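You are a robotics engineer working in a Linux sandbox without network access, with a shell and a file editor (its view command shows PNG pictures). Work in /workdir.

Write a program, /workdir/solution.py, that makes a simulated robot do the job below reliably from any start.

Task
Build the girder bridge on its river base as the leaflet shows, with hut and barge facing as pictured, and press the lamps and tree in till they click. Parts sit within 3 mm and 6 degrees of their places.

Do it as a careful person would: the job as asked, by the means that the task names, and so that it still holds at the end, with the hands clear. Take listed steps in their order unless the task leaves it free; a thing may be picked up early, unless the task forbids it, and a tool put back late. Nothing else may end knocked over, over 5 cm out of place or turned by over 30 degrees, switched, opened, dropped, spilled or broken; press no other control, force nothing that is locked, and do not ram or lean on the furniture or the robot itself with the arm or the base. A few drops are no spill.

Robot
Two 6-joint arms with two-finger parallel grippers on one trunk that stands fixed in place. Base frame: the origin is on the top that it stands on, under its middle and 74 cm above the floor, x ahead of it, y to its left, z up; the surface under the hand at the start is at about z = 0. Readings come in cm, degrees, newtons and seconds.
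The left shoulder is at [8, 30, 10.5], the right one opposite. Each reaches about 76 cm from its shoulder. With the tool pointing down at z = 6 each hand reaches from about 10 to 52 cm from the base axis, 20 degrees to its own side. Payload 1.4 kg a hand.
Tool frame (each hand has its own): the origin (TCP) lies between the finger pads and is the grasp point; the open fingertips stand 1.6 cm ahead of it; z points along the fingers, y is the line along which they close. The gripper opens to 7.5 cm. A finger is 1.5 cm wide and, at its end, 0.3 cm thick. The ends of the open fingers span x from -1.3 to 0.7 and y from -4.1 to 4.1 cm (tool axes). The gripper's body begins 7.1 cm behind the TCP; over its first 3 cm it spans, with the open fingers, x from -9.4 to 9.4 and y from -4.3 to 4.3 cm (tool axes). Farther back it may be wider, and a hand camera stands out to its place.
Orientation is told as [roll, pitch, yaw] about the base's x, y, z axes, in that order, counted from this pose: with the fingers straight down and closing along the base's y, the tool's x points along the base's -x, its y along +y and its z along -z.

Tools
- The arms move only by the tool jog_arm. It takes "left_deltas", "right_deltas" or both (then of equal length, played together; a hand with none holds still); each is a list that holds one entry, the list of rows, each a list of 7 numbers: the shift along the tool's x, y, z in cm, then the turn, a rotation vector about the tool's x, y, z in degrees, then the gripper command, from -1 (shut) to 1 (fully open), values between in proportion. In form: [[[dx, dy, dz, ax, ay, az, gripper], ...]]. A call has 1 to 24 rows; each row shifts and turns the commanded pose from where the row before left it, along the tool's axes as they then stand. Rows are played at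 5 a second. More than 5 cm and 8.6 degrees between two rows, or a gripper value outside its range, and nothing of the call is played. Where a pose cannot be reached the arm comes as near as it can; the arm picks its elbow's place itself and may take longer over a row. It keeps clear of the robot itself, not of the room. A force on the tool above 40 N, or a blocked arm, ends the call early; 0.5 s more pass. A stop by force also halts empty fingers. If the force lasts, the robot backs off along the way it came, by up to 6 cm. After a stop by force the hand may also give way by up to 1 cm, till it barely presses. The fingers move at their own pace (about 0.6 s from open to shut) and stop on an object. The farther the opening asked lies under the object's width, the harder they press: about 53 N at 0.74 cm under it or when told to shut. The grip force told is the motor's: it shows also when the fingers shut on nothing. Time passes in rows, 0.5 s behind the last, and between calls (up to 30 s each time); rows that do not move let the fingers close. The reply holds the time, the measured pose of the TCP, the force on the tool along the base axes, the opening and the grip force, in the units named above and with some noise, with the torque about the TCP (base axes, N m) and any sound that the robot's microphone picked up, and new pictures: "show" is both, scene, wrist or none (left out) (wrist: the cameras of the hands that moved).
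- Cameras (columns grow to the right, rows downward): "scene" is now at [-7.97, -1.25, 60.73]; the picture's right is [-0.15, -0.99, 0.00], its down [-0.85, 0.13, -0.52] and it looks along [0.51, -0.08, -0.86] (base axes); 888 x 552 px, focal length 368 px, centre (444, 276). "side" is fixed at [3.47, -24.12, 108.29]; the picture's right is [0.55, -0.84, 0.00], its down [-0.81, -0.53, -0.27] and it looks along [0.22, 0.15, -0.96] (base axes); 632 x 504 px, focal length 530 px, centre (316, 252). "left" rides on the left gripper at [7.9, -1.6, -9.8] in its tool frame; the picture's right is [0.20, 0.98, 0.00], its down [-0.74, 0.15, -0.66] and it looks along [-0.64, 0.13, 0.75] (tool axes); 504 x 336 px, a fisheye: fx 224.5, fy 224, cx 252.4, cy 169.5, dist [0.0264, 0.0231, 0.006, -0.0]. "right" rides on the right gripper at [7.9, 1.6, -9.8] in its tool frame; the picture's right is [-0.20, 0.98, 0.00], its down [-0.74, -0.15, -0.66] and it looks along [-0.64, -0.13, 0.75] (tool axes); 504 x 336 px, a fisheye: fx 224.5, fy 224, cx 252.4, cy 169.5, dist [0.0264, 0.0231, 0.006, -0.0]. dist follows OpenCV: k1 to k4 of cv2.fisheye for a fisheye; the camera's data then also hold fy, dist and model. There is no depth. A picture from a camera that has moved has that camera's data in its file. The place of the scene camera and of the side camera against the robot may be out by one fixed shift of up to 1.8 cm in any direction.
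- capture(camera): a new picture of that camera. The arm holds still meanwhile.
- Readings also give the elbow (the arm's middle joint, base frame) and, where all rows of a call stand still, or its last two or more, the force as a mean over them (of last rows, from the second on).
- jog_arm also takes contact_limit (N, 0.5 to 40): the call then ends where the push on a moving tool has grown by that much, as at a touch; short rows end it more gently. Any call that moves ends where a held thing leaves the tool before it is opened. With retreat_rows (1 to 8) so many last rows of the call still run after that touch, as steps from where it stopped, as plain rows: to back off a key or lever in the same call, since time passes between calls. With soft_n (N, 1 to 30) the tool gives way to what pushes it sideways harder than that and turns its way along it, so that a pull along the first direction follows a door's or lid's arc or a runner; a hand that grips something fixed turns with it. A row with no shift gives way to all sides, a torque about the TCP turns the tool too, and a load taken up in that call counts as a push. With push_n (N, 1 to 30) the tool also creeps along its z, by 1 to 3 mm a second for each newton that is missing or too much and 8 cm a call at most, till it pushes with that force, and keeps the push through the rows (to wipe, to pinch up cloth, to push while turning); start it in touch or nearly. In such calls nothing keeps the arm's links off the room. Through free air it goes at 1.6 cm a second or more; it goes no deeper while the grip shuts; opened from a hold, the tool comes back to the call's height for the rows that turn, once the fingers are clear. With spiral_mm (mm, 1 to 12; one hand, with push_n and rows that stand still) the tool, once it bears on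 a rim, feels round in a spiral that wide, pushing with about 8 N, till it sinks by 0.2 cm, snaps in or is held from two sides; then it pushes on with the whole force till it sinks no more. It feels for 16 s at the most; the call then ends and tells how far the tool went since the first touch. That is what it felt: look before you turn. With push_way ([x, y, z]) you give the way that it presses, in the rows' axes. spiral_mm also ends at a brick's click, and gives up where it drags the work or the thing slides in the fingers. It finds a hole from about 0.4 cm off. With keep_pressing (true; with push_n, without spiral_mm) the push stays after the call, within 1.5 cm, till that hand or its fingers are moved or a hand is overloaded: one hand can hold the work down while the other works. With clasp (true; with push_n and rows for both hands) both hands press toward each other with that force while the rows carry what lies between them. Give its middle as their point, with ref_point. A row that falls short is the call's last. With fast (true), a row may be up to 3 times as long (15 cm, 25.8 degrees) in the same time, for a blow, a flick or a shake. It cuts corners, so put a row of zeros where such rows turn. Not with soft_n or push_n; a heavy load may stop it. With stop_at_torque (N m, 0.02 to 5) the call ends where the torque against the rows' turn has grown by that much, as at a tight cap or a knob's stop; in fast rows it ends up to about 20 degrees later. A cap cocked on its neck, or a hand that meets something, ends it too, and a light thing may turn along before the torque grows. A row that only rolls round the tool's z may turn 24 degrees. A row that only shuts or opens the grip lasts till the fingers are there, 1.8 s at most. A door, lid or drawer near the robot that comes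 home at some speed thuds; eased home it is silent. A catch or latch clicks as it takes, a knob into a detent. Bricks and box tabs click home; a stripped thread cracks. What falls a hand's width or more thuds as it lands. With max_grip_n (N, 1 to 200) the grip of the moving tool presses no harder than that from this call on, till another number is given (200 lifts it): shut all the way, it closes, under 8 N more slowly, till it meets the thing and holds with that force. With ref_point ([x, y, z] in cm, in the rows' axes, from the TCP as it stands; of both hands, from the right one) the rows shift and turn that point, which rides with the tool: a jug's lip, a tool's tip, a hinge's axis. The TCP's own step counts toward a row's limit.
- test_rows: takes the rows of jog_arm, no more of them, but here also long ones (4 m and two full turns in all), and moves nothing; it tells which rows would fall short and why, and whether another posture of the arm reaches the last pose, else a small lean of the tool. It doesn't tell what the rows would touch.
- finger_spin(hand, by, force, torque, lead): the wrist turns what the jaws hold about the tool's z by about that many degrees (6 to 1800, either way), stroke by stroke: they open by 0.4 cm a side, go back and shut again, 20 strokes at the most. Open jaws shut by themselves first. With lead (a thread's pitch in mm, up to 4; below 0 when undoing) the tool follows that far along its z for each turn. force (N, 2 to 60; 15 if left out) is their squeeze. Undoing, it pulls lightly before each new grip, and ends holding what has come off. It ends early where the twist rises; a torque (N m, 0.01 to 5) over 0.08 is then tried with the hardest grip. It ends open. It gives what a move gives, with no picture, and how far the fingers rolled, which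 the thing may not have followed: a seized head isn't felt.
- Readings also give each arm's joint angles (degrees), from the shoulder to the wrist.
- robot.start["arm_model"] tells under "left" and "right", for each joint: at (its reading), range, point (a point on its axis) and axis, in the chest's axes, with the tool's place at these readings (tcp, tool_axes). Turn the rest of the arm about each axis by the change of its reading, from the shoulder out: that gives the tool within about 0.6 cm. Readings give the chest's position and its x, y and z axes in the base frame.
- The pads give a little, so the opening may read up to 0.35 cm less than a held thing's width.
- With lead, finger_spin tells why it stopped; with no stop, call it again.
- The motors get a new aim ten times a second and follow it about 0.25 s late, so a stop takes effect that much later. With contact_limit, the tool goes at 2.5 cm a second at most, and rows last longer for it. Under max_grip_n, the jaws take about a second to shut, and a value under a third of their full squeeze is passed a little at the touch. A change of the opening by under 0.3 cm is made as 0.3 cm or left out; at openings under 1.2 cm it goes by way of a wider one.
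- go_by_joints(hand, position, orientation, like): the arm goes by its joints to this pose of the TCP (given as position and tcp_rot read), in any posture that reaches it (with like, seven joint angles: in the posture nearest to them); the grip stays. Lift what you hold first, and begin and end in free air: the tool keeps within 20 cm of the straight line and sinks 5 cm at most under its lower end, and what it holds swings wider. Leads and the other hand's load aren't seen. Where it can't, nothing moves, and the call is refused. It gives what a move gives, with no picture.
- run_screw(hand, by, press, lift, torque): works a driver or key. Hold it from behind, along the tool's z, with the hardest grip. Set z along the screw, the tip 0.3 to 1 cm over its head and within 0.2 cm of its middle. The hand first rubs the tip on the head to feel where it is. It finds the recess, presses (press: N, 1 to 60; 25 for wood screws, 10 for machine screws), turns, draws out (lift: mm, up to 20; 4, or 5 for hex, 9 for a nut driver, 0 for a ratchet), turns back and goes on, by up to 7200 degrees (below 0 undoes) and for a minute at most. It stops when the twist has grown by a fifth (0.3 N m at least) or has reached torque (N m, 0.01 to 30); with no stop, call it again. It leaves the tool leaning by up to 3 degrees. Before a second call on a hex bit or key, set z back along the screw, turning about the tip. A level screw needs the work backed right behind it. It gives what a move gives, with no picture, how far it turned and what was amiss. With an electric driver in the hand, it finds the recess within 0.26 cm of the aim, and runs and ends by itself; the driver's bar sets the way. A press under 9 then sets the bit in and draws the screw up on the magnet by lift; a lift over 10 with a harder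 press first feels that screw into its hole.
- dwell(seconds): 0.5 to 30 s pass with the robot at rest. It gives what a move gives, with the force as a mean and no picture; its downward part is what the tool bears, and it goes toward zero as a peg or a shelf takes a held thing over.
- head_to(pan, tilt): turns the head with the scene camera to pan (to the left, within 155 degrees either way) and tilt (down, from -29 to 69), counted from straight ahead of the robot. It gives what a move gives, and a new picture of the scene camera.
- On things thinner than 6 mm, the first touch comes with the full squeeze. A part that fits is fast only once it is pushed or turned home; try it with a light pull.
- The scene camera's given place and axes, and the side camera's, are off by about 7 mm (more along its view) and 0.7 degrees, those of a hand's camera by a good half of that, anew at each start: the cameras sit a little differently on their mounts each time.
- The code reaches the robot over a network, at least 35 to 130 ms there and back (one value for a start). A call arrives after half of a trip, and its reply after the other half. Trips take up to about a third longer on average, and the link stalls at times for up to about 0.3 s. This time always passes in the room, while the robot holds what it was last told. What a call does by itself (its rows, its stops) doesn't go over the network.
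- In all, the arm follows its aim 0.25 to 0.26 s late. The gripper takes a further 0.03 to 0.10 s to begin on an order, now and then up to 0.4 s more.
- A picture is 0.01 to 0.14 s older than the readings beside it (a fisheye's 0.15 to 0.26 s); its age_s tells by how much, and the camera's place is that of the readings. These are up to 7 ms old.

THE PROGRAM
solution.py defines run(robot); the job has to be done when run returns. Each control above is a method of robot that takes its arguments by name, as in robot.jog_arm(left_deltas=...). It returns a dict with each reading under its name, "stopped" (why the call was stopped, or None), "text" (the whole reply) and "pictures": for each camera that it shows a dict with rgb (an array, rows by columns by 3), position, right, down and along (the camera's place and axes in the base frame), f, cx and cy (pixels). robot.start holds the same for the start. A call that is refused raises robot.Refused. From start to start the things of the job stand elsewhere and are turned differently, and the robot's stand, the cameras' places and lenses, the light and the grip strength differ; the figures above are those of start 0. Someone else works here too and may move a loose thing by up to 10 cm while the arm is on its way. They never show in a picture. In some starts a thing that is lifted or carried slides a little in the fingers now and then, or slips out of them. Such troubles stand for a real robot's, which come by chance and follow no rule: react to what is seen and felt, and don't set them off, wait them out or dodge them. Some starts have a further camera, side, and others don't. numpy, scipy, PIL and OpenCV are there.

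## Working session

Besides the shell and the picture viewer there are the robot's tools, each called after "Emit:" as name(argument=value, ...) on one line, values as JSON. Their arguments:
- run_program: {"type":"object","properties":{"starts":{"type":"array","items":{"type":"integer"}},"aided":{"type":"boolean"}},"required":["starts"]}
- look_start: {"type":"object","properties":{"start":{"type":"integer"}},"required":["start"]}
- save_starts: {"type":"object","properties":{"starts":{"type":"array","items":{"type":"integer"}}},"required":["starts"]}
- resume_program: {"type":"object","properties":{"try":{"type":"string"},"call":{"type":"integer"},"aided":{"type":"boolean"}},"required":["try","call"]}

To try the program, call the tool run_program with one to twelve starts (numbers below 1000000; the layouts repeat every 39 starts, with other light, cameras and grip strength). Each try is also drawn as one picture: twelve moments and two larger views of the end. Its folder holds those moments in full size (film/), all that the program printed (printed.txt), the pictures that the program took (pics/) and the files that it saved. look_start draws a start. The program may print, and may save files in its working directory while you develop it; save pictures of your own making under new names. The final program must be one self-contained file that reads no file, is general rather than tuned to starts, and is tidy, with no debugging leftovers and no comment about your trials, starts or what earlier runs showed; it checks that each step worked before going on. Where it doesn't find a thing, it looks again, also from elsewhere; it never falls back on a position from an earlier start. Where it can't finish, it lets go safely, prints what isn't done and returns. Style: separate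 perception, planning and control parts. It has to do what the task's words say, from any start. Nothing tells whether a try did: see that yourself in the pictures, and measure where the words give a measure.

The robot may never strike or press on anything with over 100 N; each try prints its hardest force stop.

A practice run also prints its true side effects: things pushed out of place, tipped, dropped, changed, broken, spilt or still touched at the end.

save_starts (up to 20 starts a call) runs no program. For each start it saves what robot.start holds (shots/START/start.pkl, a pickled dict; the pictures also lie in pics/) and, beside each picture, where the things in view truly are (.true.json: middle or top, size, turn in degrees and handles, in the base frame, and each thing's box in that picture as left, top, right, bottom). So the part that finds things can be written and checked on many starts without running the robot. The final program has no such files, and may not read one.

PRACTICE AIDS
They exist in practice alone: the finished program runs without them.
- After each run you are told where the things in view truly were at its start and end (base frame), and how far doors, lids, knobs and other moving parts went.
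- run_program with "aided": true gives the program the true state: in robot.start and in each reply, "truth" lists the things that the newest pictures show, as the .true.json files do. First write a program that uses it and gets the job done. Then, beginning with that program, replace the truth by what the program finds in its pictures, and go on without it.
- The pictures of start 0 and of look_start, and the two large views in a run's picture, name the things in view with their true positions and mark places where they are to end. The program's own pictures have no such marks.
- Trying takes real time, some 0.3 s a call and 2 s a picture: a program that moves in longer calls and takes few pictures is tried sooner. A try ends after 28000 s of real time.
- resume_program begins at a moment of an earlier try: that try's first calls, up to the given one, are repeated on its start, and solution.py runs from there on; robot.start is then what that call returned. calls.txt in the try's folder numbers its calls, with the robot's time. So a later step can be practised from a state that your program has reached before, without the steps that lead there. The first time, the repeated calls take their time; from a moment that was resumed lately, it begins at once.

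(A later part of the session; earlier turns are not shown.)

View /workdir/v/a.png

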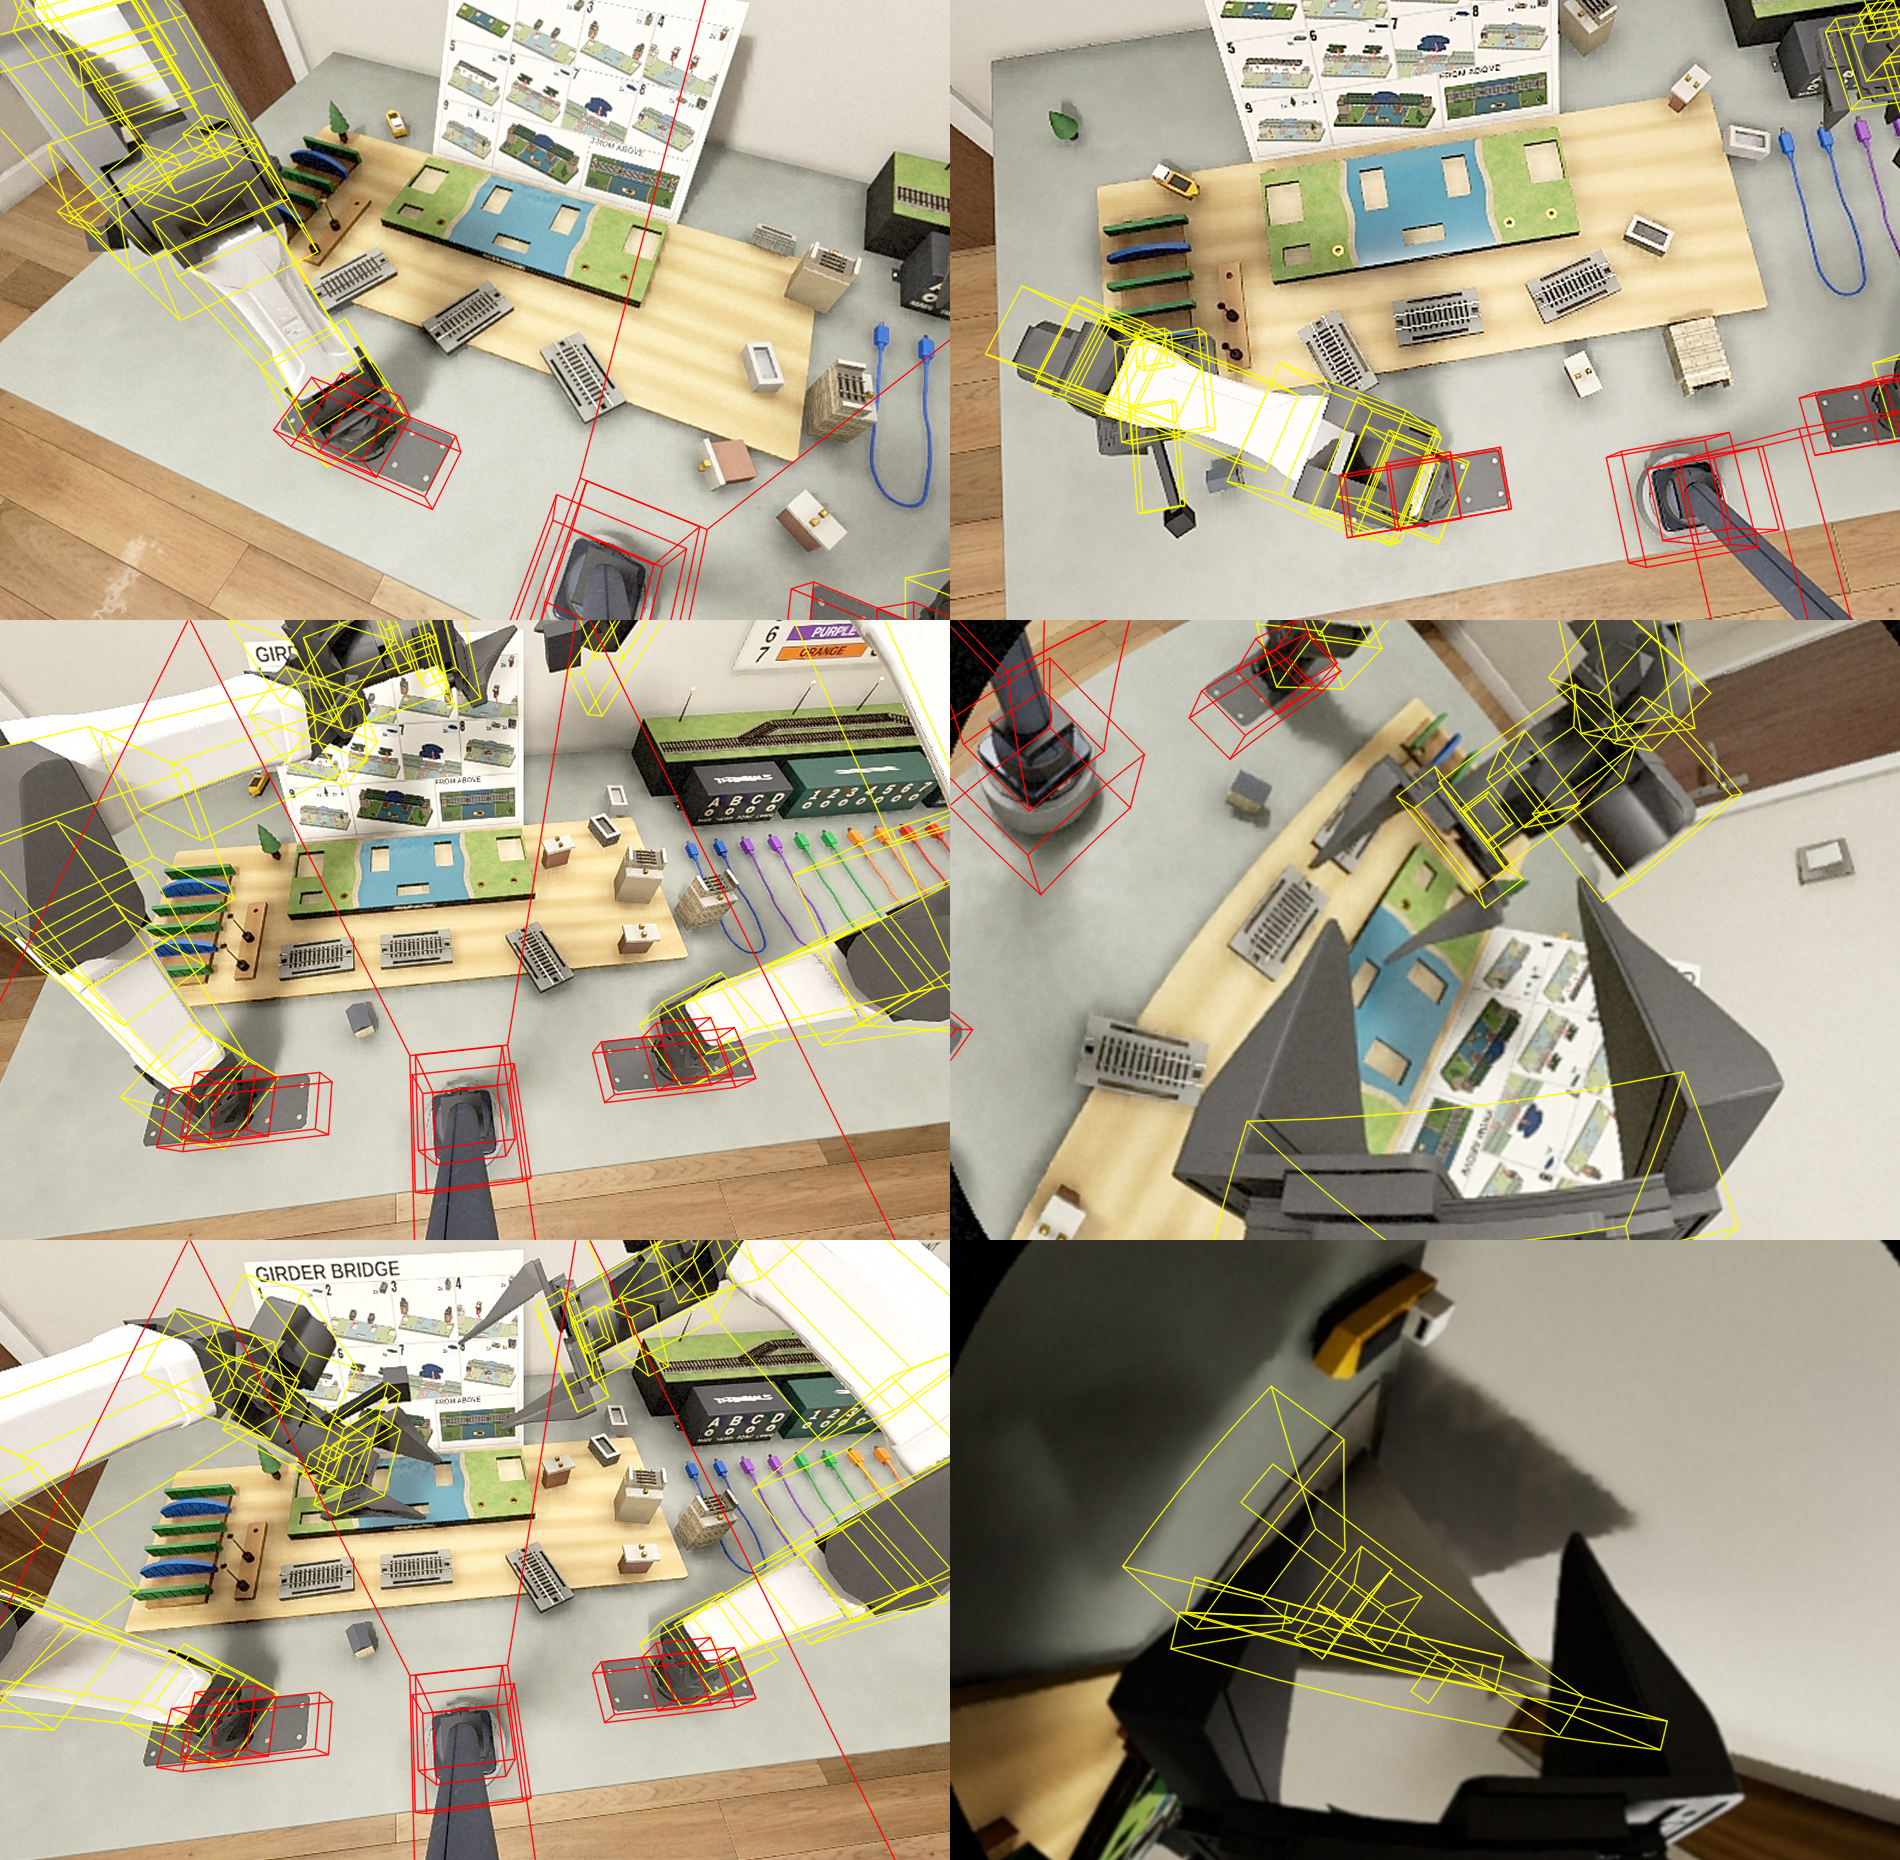

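```bash
cd /workdir; ls . src dev runs; wc -l src/*.py; cat src/a_geom.py
```

```text
.:
dev
pics
runs
shots
solution.py
src
start0
surv.py
v

dev:
ba.py
cal.pkl
cal2.pkl
cam0.py
cams.pkl
crops.py
crops2.py
env.py
env0.py
ex0.py
kin0.py
kits.pkl
mock0.py
old_geom.py
old_view.py
pm.py
run1.py
run2.py
run3.py
sheet.py
t1.py
t10.py
t11.py
t12.py
t13.py
t14.py
t15.py
t16.py
t17.py
t18.py
t19.py
t2.py
t3.py
t4.py
t5.py
t6.py
t7.py
t8.py
t9.py

runs:
003_start0
004_start1
004_start5
005_start1
005_start20
005_start26
005_start36
005_start4
005_start8
006_start1
006_start20

src:
a_geom.py
b_kit.py
c_arm.py
d_view.py
  219 src/a_geom.py
  249 src/b_kit.py
  141 src/c_arm.py
  209 src/d_view.py
  818 total
"""Builds the girder bridge kit with two arms.

The file has five parts: geometry, the description of kit and robot, perception, planning and control.
Lengths are in cm, angles in radians, and poses are 4x4 matrices in the robot's base frame.
"""
import itertools
import math
import os

os.environ.setdefault("OPENBLAS_NUM_THREADS", "1")

import cv2
import numpy as np
from scipy.spatial import ConvexHull

cv2.setNumThreads(1)
RANDOM = np.random.default_rng(0)
DEG = math.pi / 180
HANDS = ("left", "right")


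# ======================================================================================================
# Geometry
# ======================================================================================================

def frame(rotation=None, origin=(0, 0, 0)):
    pose = np.eye(4)
    if rotation is not None:
        pose[:3, :3] = rotation
    pose[:3, 3] = origin
    return pose


def shift(x=0.0, y=0.0, z=0.0):
    return frame(None, (x, y, z))


def turn(axis, angle):
    """Rotation about coordinate axis 0, 1 or 2 as a pose; an array of angles gives an array of poses."""
    angle = np.asarray(angle, float)
    pose = np.zeros(angle.shape + (4, 4))
    i, j = (axis + 1) % 3, (axis + 2) % 3
    pose[..., axis, axis] = pose[..., 3, 3] = 1
    pose[..., i, i] = pose[..., j, j] = np.cos(angle)
    pose[..., j, i] = np.sin(angle)
    pose[..., i, j] = -pose[..., j, i]
    return pose


def inverse(pose):
    result = np.zeros_like(pose)
    result[..., :3, :3] = np.swapaxes(pose[..., :3, :3], -1, -2)
    result[..., :3, 3:] = -result[..., :3, :3] @ pose[..., :3, 3:]
    result[..., 3, 3] = 1
    return result


def apply(pose, points):
    points = np.asarray(points, float)
    if pose.ndim == 2:
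        return points @ pose[:3, :3].T + pose[:3, 3]
    return points @ np.swapaxes(pose[..., :3, :3], -1, -2) + pose[..., None, :3, 3]


def twist(vector):
    """The pose for a shift and a rotation vector, given as six numbers."""
    return frame(cv2.Rodrigues(np.array(vector[3:], float))[0], vector[:3])


def untwist(pose):
    return np.concatenate([pose[:3, 3], cv2.Rodrigues(np.ascontiguousarray(pose[:3, :3]))[0].ravel()])


def small_twist(poses):
    """Like untwist, for one or many poses with a small turn."""
    skew = (poses - np.swapaxes(poses, -1, -2)) / 2
    return np.concatenate([poses[..., :3, 3], skew[..., (2, 0, 1), (1, 2, 0)]], axis=-1)


def adjoint(pose):
    """The matrix that takes a small twist from the pose's own axes into those in which the pose is given."""
    rotation = pose[:3, :3]
    return np.block([[rotation, np.cross(pose[:3, 3], rotation.T).T], [np.zeros((3, 3)), rotation]])


def doubt_of(shift_cm, turn_deg):
    """A covariance from standard deviations, each one number or three."""
    return np.diag(np.concatenate([np.broadcast_to(shift_cm, 3), np.broadcast_to(turn_deg, 3) * DEG]) ** 2)


def unit(vectors):
    vectors = np.asarray(vectors, float)
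    return vectors / (np.linalg.norm(vectors, axis=-1, keepdims=True) + 1e-12)


def lattice(*axes):
    return np.array(list(itertools.product(*axes)), float)


def upright(direction):
    """The least turn that brings a direction to point straight up."""
    axis = np.cross(direction, (0, 0, 1))
    sine = np.linalg.norm(axis)
    return twist([0, 0, 0, *((axis / sine if sine > 1e-6 else np.eye(3)[0]) * math.atan2(sine, direction[2]))])


def angle_between(first, second):
    """The angle of the turn from one pose to another."""
    trace = np.sum(first[..., :3, :3] * second[..., :3, :3], axis=(-1, -2))
    return np.arccos(np.clip((trace - 1) / 2, -1, 1))


class Solid:
    """A convex piece of a thing, possibly with convex pockets cut into it and another paint on its level faces."""

    def __init__(self, points, paint, level_paint=None, pockets=()):
        self.points, self.pockets = np.asarray(points, float), list(pockets)
        hull = ConvexHull(self.points)
        equations, self.volume = hull.equations, hull.volume
        same = np.abs(equations[:, None] - equations).max(axis=2) < 1e-6
        self.planes = equations[~np.tril(same, -1).any(axis=1)]
        level = np.abs(self.planes[:, 2]) > 0.999
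        self.paints = np.where(level, PAINT[level_paint or paint], PAINT[paint])
        on_plane = (np.abs(self.points @ self.planes[:, :3].T + self.planes[:, 3]) < 1e-6).astype(int)
        self.edges = np.argwhere(np.triu(on_plane @ on_plane.T >= 2, 1))
        shared = on_plane[self.edges[:, 0]] * on_plane[self.edges[:, 1]]
        self.edge_normals = self.planes[np.argsort(-shared, axis=1)[:, :2], :3]


def block(x, y, z, paint, level_paint=None, pockets=()):
    """A box; each extent is a pair of limits or a width about zero."""
    limits = [(-e / 2, e / 2) if np.isscalar(e) else e for e in (x, y, z)]
    return Solid(lattice(*limits), paint, level_paint, pockets)


def plinth(length, width, height, paint, level_paint=None, pockets=()):
    """A box that stands on the origin, its lower edges chamfered."""
    sole = lattice(about(0, length - 0.3), about(0, width - 0.3), [0])
    body = lattice(about(0, length), about(0, width), (0.15, height))
    return Solid(np.vstack([sole, body]), paint, level_paint, pockets)


def about(middle, width):
    return middle - width / 2, middle + width / 2


def lathe(profile, paint, at=(0, 0), pockets=(), sides=12):
    """A round piece from (radius, height) pairs."""
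    angles = np.arange(sides) * 2 * math.pi / sides
    swell = math.pi / sides / math.sin(math.pi / sides)
    return Solid([(at[0] + swell * r * math.cos(a), at[1] + swell * r * math.sin(a), z)
                  for r, z in profile for a in angles], paint, None, pockets)


class Shape:
    """A rigid set of solids. For collisions it is a box for each solid, or for each storey if heights are given."""

    def __init__(self, solids, storeys=None):
        self.solids = solids
        groups = {}
        for number, solid in enumerate(solids):
            key = number if storeys is None else np.searchsorted(storeys, solid.points[:, 2].min() + 0.01)
            groups.setdefault(key, []).extend(solid.points)
        self.boxes = np.array([(np.min(points, axis=0), np.max(points, axis=0)) for points in groups.values()])
        self.pieces = solids + [pocket for solid in solids for pocket in solid.pockets]
        self.points = np.vstack([solid.points for solid in solids])
        self.low, self.high = self.points.min(axis=0), self.points.max(axis=0)
        self.centre = (self.low + self.high) / 2
        self.radius = np.linalg.norm(self.points - self.centre, axis=1).max()
        self.edges = np.vstack([piece.points[piece.edges] for piece in self.pieces])
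        self.edge_normals = np.vstack([piece.edge_normals * (piece in solids) for piece in self.pieces])


def pierce(solid, eye, rays):
    """Inverse distances at which rays (3 x n) cross the solid's planes, split into entering and leaving ones."""
    offset = solid.planes[:, :3] @ eye + solid.planes[:, 3] + 1e-9
    nearness = (solid.planes[:, :3] / -offset[:, None]).astype(np.float32) @ rays
    front = offset > 0
    return front, nearness[front], nearness[~front]


def cast(bodies, eye, rays):
    """Follows unit rays into (shape, pose) pairs: inverse distance, body, paint and upward slope of what is hit."""
    count = len(rays)
    nearness, upward = np.zeros(count, np.float32), np.zeros(count, np.float32)
    owner, paint = np.full(count, -1), np.zeros(count, int)
    rays = np.asarray(rays, np.float32)
    for number, (shape, pose) in enumerate(bodies):
        towards = apply(pose, shape.centre) - eye
        beyond = towards @ towards - shape.radius ** 2
        chosen = np.flatnonzero(rays @ towards.astype(np.float32) > (math.sqrt(beyond) if beyond > 0 else -1e9))
        if not len(chosen):
            continue
        local_eye = (eye - pose[:3, 3]) @ pose[:3, :3]
        local_rays = pose[:3, :3].T.astype(np.float32) @ rays[chosen].T
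        for solid in shape.solids:
            front, entering, leaving = pierce(solid, local_eye, local_rays)
            if not len(entering):
                continue
            enter, leave = entering.min(axis=0), leaving.max(axis=0)
            hits = np.flatnonzero((enter > leave) & (enter > nearness[chosen]))
            if not len(hits):
                continue
            faces = entering[:, hits].argmin(axis=0)
            enter, paints = enter[hits], solid.paints[front][faces]
            slopes = (solid.planes[front, :3] @ pose[2, :3])[faces]
            for pocket in solid.pockets:
                front, entering, leaving = pierce(pocket, local_eye, local_rays[:, hits])
                wall = leaving.max(axis=0)
                inside = np.flatnonzero((entering.min(axis=0, initial=1e9) >= enter) & (wall < enter))
                faces = leaving[:, inside].argmax(axis=0)
                enter[inside], paints[inside] = wall[inside], pocket.paints[~front][faces]
                slopes[inside] = -(pocket.planes[~front, :3] @ pose[2, :3])[faces]
            seen = (enter > leave[hits]) & (enter > nearness[chosen[hits]])
            where = chosen[hits[seen]]
            nearness[where], owner[where], paint[where], upward[where] = enter[seen], number, paints[seen], slopes[seen]
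    return nearness, owner, paint, upward
```

```bash
cd /workdir; cat src/b_kit.py
```

```text
# ======================================================================================================
# The kit, the bench and the robot
# ======================================================================================================

# Each paint's colour on faces that look up and on faces that look sideways. "motley" is any colour at all.
PAINTS = dict(
    motley=((190, 183, 170), (170, 163, 150)), table=((150, 155, 142), (60, 60, 55)),
    board=((220, 180, 110), (70, 45, 20)), beech=((190, 130, 75), (80, 40, 18)),
    grass=((125, 155, 65), (40, 55, 20)), water=((65, 130, 155), (30, 50, 60)),
    plywood=((205, 180, 135), (70, 60, 40)), black=((45, 43, 42), (14, 12, 10)),
    ring=((150, 110, 30), (100, 70, 15)), brass=((220, 170, 50), (130, 80, 15)),
    concrete=((205, 197, 185), (105, 95, 78)), granite=((115, 110, 100), (48, 42, 32)),
    stone=((190, 165, 120), (95, 75, 45)), ballast=((135, 125, 112), (60, 55, 45)),
    sleeper=((58, 42, 35), (20, 14, 10)), rail=((200, 190, 165), (70, 55, 35)),
    brick=((170, 100, 80), (62, 25, 15)), steel=((135, 130, 122), (25, 22, 18)),
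    green=((62, 120, 65), (12, 42, 16)), blue=((50, 90, 170), (8, 20, 60)),
    slate=((85, 85, 95), (22, 20, 20)), planks=((215, 195, 140), (125, 100, 55)),
    yellow=((225, 175, 35), (140, 85, 8)), white=((230, 225, 215), (140, 130, 115)),
    fir=((75, 125, 60), (14, 36, 12)), bark=((90, 50, 30), (35, 15, 8)),
    glass=((200, 180, 110), (130, 110, 60)), finger=((52, 50, 48), (26, 24, 22)))
PAINT = {name: number for number, name in enumerate(PAINTS)}
COLOURS = np.array(list(PAINTS.values()), np.float32)

# The kit's frame has its origin on the table under the middle of the river base; the bridge runs along its y.
BOARD_TOP, RACK_TOP, BASE_TOP, SOCKET, PIN = 0.93, 1.73, 2.65, 0.8, 0.7
BRIDGE_X, FRONT_X, ABUTMENT_Y, PIER_Y, SPAN, SLOT_Y, HUT_Y = 2.8, -4.5, 17.3, 5.5, 11.0, 2.35, 16.5
LAMP_HOLES, TREE_HOLE = ((-4.8, 11.2), (-4.8, -11.2)), (-4.5, -16.8)
RACK_SLOTS = [shift(-16.5 + 3.8 * n, 35.2, RACK_TOP - SOCKET) @ turn(2, 90 * DEG) for n in range(6)]
HOLDER_HOLES = [shift(-16.5 + 5.5 * n, 25.5, RACK_TOP - PIN) for n in range(3)]


def river_base():
    def socket(x, y, length, width):
        return block(about(x, length + 0.09), about(y, width + 0.09), (BASE_TOP - 0.73, BASE_TOP + 0.003),
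                     "black", "plywood")

    height = (BOARD_TOP, BASE_TOP)
    solids = [block(15, (9, 20), height, "black", "grass",
                    [socket(BRIDGE_X, ABUTMENT_Y, 5.6, 4.4), socket(FRONT_X, HUT_Y, 2.4, 3.4)]),
              block(15, (-20, -9), height, "black", "grass", [socket(BRIDGE_X, -ABUTMENT_Y, 5.6, 4.4)]),
              block(15, 18, height, "black", "water",
                    [socket(BRIDGE_X, y, 5.6, 3) for y in (PIER_Y, -PIER_Y)] + [socket(FRONT_X, 0, 2.2, 5.2)])]
    for place in (*LAMP_HOLES, TREE_HOLE):
        solids += [lathe([(0.7, BASE_TOP - 0.1), (0.7, BASE_TOP + 0.01)], "ring", place),
                   lathe([(0.35, BASE_TOP - 0.1), (0.35, BASE_TOP + 0.02)], "black", place)]
    shape = Shape(solids, [])
    shore = (np.abs(shape.edges[:, 0, 1]) == 9) & (shape.edges[:, 0, 1] == shape.edges[:, 1, 1])
    shape.edges, shape.edge_normals = shape.edges[~shore], shape.edge_normals[~shore]
    return shape


BASE = river_base()
TABLE = Shape([block((-47.9, 31.8), (-150, 55.7), (-20, 0), "table")])
BOARD = Shape([block((-21, 10), 84, (-5, BOARD_TOP), "board")])
RACKS = Shape([block((-18.05, 4.05), (31, 39.4), (BOARD_TOP, RACK_TOP), "beech"),
               block((-17.75, -3.8), (24.1, 26.9), (BOARD_TOP, RACK_TOP), "beech")])
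LEAFLET = Shape([block((0, 2), 42, (0, 30.3), "motley"), block((2, 4), 40, (0, 18), "motley")])
ROOM = Shape([block((32, 60), 400, (-80, 150), "motley"), block((5, 32), 400, (58, 70), "motley"),
              block((16, 31), (-150, -48), (0, 8), "motley"), block((16, 31), (-150, -54), (8, 17), "motley"),
              block((7.1, 16), (-150, -53), (0, 7.4), "motley"), block((12, 25), 42, (-5, 0.5), "motley")])
BENCH = [(BASE, np.eye(4)), (RACKS, np.eye(4)), (BOARD, np.eye(4)), (TABLE, np.eye(4)), (ROOM, np.eye(4)),
         (LEAFLET, shift(x=10.3) @ turn(1, 22 * DEG))]


def ground_height(x, y):
    """The height of table, board, racks or river base at places in the kit's frame."""
    height = np.zeros(np.shape(x))
    for low, high in (*BOARD.boxes, *RACKS.boxes, *BASE.boxes):
        height = np.where((x > low[0]) & (x < high[0]) & (y > low[1]) & (y < high[1]), high[2], height)
    return height


def peg(x, z):
    shank = lattice(about(x, 0.6), about(0, 0.6), (z, z + 0.65))
    return Solid(np.vstack([shank, lattice(about(x, 0.32), about(0, 0.32), [z + 0.8])]), "brass")


def track(ends, sleepers, z):
    return ([block(ends, about(y, 0.12), (z + 0.17, z + 0.42), "rail") for y in (-0.875, 0.875)]
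            + [block(about(x, 0.3), 2.9, (z, z + 0.17), "sleeper") for x in sleepers])


def girder(heights, paint):
    outline = [(-5.2, SOCKET), (5.2, SOCKET), *zip(np.linspace(-5.2, 5.2, len(heights)), heights)]
    return Shape([plinth(7, 0.4, SOCKET, paint), Solid([(x, y, z) for x, z in outline for y in (-0.35, 0.35)], paint)])


class Kind:
    """A sort of part, in a frame with the origin under the middle of its foot.

    turns is the number of turns about z that leave it the same. Each grip is the axis along which the fingers
    close, the box whose two faces they take, and the points where the middle of the fingertips may be.
    """

    def __init__(self, name, shape, turns, grips, depth=SOCKET):
        self.name, self.shape, self.grips, self.depth, self.round = name, shape, grips, depth, turns > 2
        self.symmetries = turn(2, np.arange(turns) * 2 * math.pi / turns)
        self.mass_centre = np.average([solid.points.mean(axis=0) for solid in shape.solids], axis=0,
                                      weights=[solid.volume for solid in shape.solids])
        self.rests = self._find_rests()

    def _find_rests(self):
        """The poses in which it can lie on level ground, upright first, with its mass centre over the origin."""
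        points, ups = self.shape.points, [np.array([0.0, 0.0, 1.0])]
        planes = ConvexHull(points).equations
        for plane in planes:
            below = self.mass_centre - plane[:3] * (plane[:3] @ self.mass_centre + plane[3])
            known = max((self.symmetries[:, :3, :3] @ up @ -plane[:3]).max() for up in ups) > 0.995
            if not known and (planes[:, :3] @ below + planes[:, 3]).max() < 1e-4:
                ups.append(-plane[:3])
        turned = [upright(up) @ shift(*-self.mass_centre) for up in ups]
        return [shift(z=-apply(pose, points)[:, 2].min()) @ pose for pose in turned]

    def nearest_twin(self, pose, other):
        """Of the poses that look the same as the first, the one that is turned most like the other."""
        if self.round:
            relative = inverse(pose) @ other
            return pose @ turn(2, math.atan2(relative[1, 0] - relative[0, 1], relative[0, 0] + relative[1, 1]))
        twins = pose @ self.symmetries
        return twins[angle_between(twins, other).argmin()]


FOOTING = Kind("footing", Shape([
    plinth(3, 5.6, 2.6, "granite", "concrete", [block(1.9, 4.3, (1.8, 2.603), "black", "granite")])]), 2,
    [(0, ((-1.5, -2.8, 0.15), (1.5, 2.8, 2.6)), [(0, 0, 2.1), (0, 0, 1.4), (0, 1.9, 2.1), (0, -1.9, 2.1)]),
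     (1, ((-1.5, -2.8, 0.15), (1.5, 2.8, 2.6)), [(0, 0, 2.1), (0, 0, 1.3)])])
ABUTMENT = Kind("abutment", Shape([
    plinth(4.4, 5.6, 6.44, "stone"), block(4.4, 5.6, (6.44, 6.8), "concrete"), peg(1.5, 6.8),
    block((-2.2, 0.7), 5.6, (6.8, 7.83), "stone", "ballast"), *track((-2.2, 0.7), np.linspace(-1.84, 0.34, 4), 7.83),
    *(block((-2.2, 0.7), about(y, 0.5), (7.83, 8.7), "stone", "concrete") for y in (-2.55, 2.55))], [6.8]), 1,
    [(0, ((-2.2, -2.8, 0.15), (2.2, 2.8, 6.8)), [(0, 0, 5.4), (0, 0, 3.8), (0, 0, 2.2)]),
     (1, ((-2.2, -2.8, 0.15), (2.2, 2.8, 7.4)), [(0, 0, 5.8), (0, 0, 4.0), (0, 0, 2.2)])])
PIER = Kind("pier", Shape([
    plinth(1.8, 4.2, 4.45, "brick"), block(2.8, 5, (4.45, 5), "concrete"), peg(0.7, 5), peg(-0.7, 5)], [4.45, 5]), 2,
    [(0, ((-1.4, -2.5, 4.45), (1.4, 2.5, 5)), [(0, 0, 4.2)]),
     (1, ((-1.4, -2.5, 4.45), (1.4, 2.5, 5)), [(0, 0, 4.2), (0.4, 0, 4.6), (-0.4, 0, 4.6)]),
     (0, ((-0.9, -2.1, 0.15), (0.9, 2.1, 4.45)), [(0, 1.2, 2.4), (0, -1.2, 2.4), (0, 0, 1)]),
     (1, ((-0.9, -2.1, 0.15), (0.9, 2.1, 4.45)), [(0.3, 0, 2.3), (-0.3, 0, 2.3), (0, 0, 1)])])
DECK = Kind("deck", Shape([
    block(10.9, 5.8, (0, 1), "steel", None,
          [block(about(x, 0.76), 0.7, (-0.003, 1.003), "steel") for x in (-4.8, 4.8)]
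          + [block(7.1, about(y, 0.5), (-0.003, 1.003), "steel") for y in (-SLOT_Y, SLOT_Y)]),
    *track(10.9, np.linspace(-3.75, 3.75, 12), 1)], [1]), 2,
    [(1, ((-5.45, -2.9, 0), (5.45, 2.9, 1)), [(x, 0, z) for x in (0, -3.5, 3.5) for z in (0.95, 1.15, 0.3)]),
     (2, ((-5.45, -1.45, 0), (5.45, 1.45, 1.42)), [(4.5, 0, 0.71), (-4.5, 0, 0.71)])])
STRAIGHT = Kind("straight girder", girder([3, 3], "green"), 2,
                [(1, ((-5.2, -0.35, 0.8), (5.2, 0.35, 3)), [(x, 0, 2.2) for x in (0, -2, 2, -4.2, 4.2)]),
                 (2, ((-5.2, -0.35, 0), (5.2, 0.35, 3)), [(x, y, 1.5) for x in (-2.5, 2.5) for y in (-0.6, 0.6)])])
BOWED = Kind("bowed girder", girder(4.2 - 1.8 * np.linspace(-1, 1, 11) ** 2, "blue"), 2,
             [(1, ((-5.2, -0.35, 0.8), (5.2, 0.35, 3.6)),
               [(0, 0, 2.9)] + [(x, 0, 2.2) for x in (0, -2, 2, -4.2, 4.2)]),
              (2, ((-1, -0.35, 0), (1, 0.35, 4.2)), [(0, -0.6, 2.1), (0, 0.6, 2.1)])])
HUT = Kind("hut", Shape([
    plinth(3.4, 2.4, 0.8, "concrete"), block(3.4, 2.4, (0.8, 3.2), "planks"),
    Solid(np.vstack([lattice(about(0, 3.7), about(0, 2.7), [3.2]), lattice(about(0, 3.7), [0], [4.2])]), "slate"),
    block((-1.2, -0.3), (-1.22, -1.1), (0.8, 2.9), "sleeper"), block((0.3, 1.3), (-1.22, -1.1), (1.87, 2.8), "slate")],
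    [3.2]), 1,
    [(0, ((-1.85, -0.9, 3.2), (1.85, 0.9, 3.9)), [(0, 0, 3.1), (0.4, 0.4, 3.3), (0, -0.4, 3.3)]),
     (1, ((-1.85, -1.35, 3.15), (1.85, 1.35, 3.35)), [(0, 0, 2.7)]),
     (0, ((-1.7, -1.2, 0.15), (1.7, 1.2, 3.2)), [(0, 0, 1), (0, 0.5, 2.1), (0, -0.5, 2.1)]),
     (1, ((-1.7, -1.22, 0.15), (1.7, 1.22, 3.2)), [(0, 0, 1), (0.9, 0, 2.1), (-0.9, 0, 2.1)])])
BARGE = Kind("barge", Shape([
    plinth(5.2, 2.2, 0.8, "black"), block((-2.6, -1), 1.6, (1.76, 3), "white"),
    Solid(np.vstack([lattice((-2.9, 2.4), about(0, 2.2), (0.8, 1.75)), lattice([3.6], [0], (0.8, 1.75))]), "yellow"),
    block((-0.6, 2.1), 1.5, (1.7, 1.95), "black"), block((-1.1, -0.98), 1.2, (2.3, 2.7), "black")], [1.76]), 1,
    [(1, ((-2.9, -1.1, 0.15), (2.4, 1.1, 1.75)), [(0, 0, 1.85), (0, 0, 2.05), (0, 0, 1.2), (-2, 0, 1.85)]),
     (0, ((-2.6, -0.8, 1.95), (-0.98, 0.8, 3)), [(-1.8, 0, 2.9), (-1.8, 0, 3.1)]),
     (2, ((-2.6, -0.8, 0), (-1, 0.8, 3)), [(-1.8, 0.3, 1.5), (-1.8, -0.3, 1.5)])])
LAMP = Kind("lamp", Shape([
    lathe([(0.2, 0), (0.33, 0.15), (0.33, PIN)], "black"), lathe([(0.68, PIN), (0.68, 1.95)], "black"),
    lathe([(0.12, 1.95), (0.12, 6.15)], "black"), lathe([(0.18, 6.15), (0.4, 6.93)], "glass"),
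    lathe([(0.46, 6.93), (0.03, 7.4)], "black")], [PIN, 1.95, 6.15]), 24,
    [(1, ((-0.3, -0.69, PIN), (0.3, 0.69, 1.95)), [(0, 0, 1.75), (0, 0, 1.95), (0.35, 0, 1.7), (-0.35, 0, 1.7)]),
     (1, ((-0.1, -0.13, 1.95), (0.1, 0.13, 6.15)), [(0, 0, 4.8)])], PIN)
TREE = Kind("tree", Shape([
    lathe([(0.2, 0), (0.33, 0.15), (0.33, PIN)], "bark"), lathe([(0.68, PIN), (0.68, 3.2)], "bark"),
    *(lathe([(1.59 - 0.263 * n, 3.2 + 1.07 * n), (0.02, min(5.4 + 1.07 * n, 8.35))], "fir") for n in range(4))]), 24,
    [(1, ((-0.3, -1.61, 3.1), (0.3, 1.61, 3.5)), [(0, 0, 3.0)]),
     (1, ((-0.3, -0.69, PIN), (0.3, 0.69, 3.2)), [(0, 0, 1.4), (0, 0, 2.2)])], PIN)
KINDS = (FOOTING, ABUTMENT, PIER, DECK, STRAIGHT, BOWED, BARGE, HUT, LAMP, TREE)


class Seat:
    """A place in the finished model: the leaflet's step, what goes there, where, and the seats that carry it."""

    def __init__(self, step, kind, name, place, yaw_deg, hosts=()):
        self.step, self.kind, self.hosts = step, kind, hosts
        self.name, self.pose = f"{name} {kind.name}".strip(), shift(*place) @ turn(2, yaw_deg * DEG)


def leaflet_seats():
    """The hut's door faces the front, and the barge's bow points to the right."""
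    floor, sides = BASE_TOP - SOCKET, (("left", 1), ("right", -1))
    footings = [Seat(2, FOOTING, name, (BRIDGE_X, side * PIER_Y, floor), 90) for name, side in sides]
    abutments = [Seat(3, ABUTMENT, name, (BRIDGE_X, side * ABUTMENT_Y, floor), -90 * side) for name, side in sides]
    piers = [Seat(4, PIER, name, (BRIDGE_X, side * PIER_Y, floor + 1.8), 90, [footing])
             for (name, side), footing in zip(sides, footings)]
    bearers = [abutments[0], *piers, abutments[1]]
    seats = footings + abutments + piers
    for number, name in enumerate(("left", "middle", "right")):
        y = (1 - number) * SPAN
        deck = Seat(5, DECK, name, (BRIDGE_X, y, floor + 6.8), 90, bearers[number:number + 2])
        step, kind = (7, BOWED) if name == "middle" else (6, STRAIGHT)
        seats += [deck] + [Seat(step, kind, f"{edge} {name}", (BRIDGE_X + x, y, floor + 7), 90, [deck])
                           for edge, x in (("rear", SLOT_Y), ("front", -SLOT_Y))]
    seats += [Seat(8, BARGE, "", (FRONT_X, 0, floor), -90), Seat(8, HUT, "", (FRONT_X, HUT_Y, floor), -90)]
    seats += [Seat(9, LAMP, name, (*hole, BASE_TOP - PIN), 0) for (name, _), hole in zip(sides, LAMP_HOLES)]
    return sorted(seats + [Seat(9, TREE, "", (*TREE_HOLE, BASE_TOP - PIN), 0)], key=lambda seat: seat.step)


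SEATS = leaflet_seats()

# Sections through a finger from its tip back: z, x of its rear edge, and its inner and outer face beyond the gap.
FINGER_SECTIONS = np.array([(1.55, -0.45, 0.01, 0.27), (0.5, -1.46, 0.01, 0.48), (-1, -2.83, 0.08, 0.73),
                            (-2.1, -3.82, 0.15, 1.17), (-3.2, -4.92, 0.22, 1.64), (-4.3, -7.6, 0.6, 2.3),
                            (-4.7, -9.4, 0.7, 2.45), (-7, -9.4, 0.7, 2.45)])
FINGER_FRONT, FINGERTIP, WIDEST = 0.61, np.array([-0.1, 0, 0.75]), 7.5


def finger(side):
    rings = [[(x, side * y, z) for x in (FINGER_FRONT, rear) for y in faces] for z, rear, *faces in FINGER_SECTIONS]
    shape = Shape([Solid(front + back, "finger") for front, back in itertools.pairwise(rings)])
    heights = shape.edges[:, :, 2]
    outline = (heights.min(axis=1) > -3.3) & ((np.ptp(heights, axis=1) > 0.1) | (heights[:, 0] > 1))
    shape.edges, shape.edge_normals = shape.edges[outline], shape.edge_normals[outline]
    return shape


def casing(*boxes):
    return Shape([block(*box, "motley") for box in boxes])


FINGERS = {1: finger(1), -1: finger(-1)}
LINKS = (casing(((-3.8, 5.5), 9, (-4.5, 3.5))),
         casing((6, 6.4, (3, 23)), (6.8, 9.6, (20, 29.8))),
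         casing(((-8.8, 2), 9.6, (-3, 8)), ((-8.8, -3), 6.6, (8, 27.6))),
         casing(((-3, 3), 8, (-3, 3)), ((-9.6, -2), 6.4, (0, 10.6))),
         casing((6, 6, (-3.5, 8.2))),
         casing(((-9.5, 0.7), 8.6, (-8.7, -5.8)), ((-9.5, -6), 3, (-11, -8.7)), ((-2, 8), 4, (-12.4, -11))))
CAMERA = casing((2.4, 2.4, (-2.4, -0.05)))
STAND = casing((13, 13, (-5, 6)), (8, 8, (6, 22)), ((-13, 4), 9, (22, 56)),
               *(box for y in (-30, 30) for box in (((2.3, 9.7), about(y, 20), (-5, 0.5)),
                                                    ((2.2, 9.8), about(y, 7.6), (0, 6)))))


def finger_bodies(tool, gap):
    return [(shape, tool @ shift(y=side * gap / 2)) for side, shape in FINGERS.items()]
```

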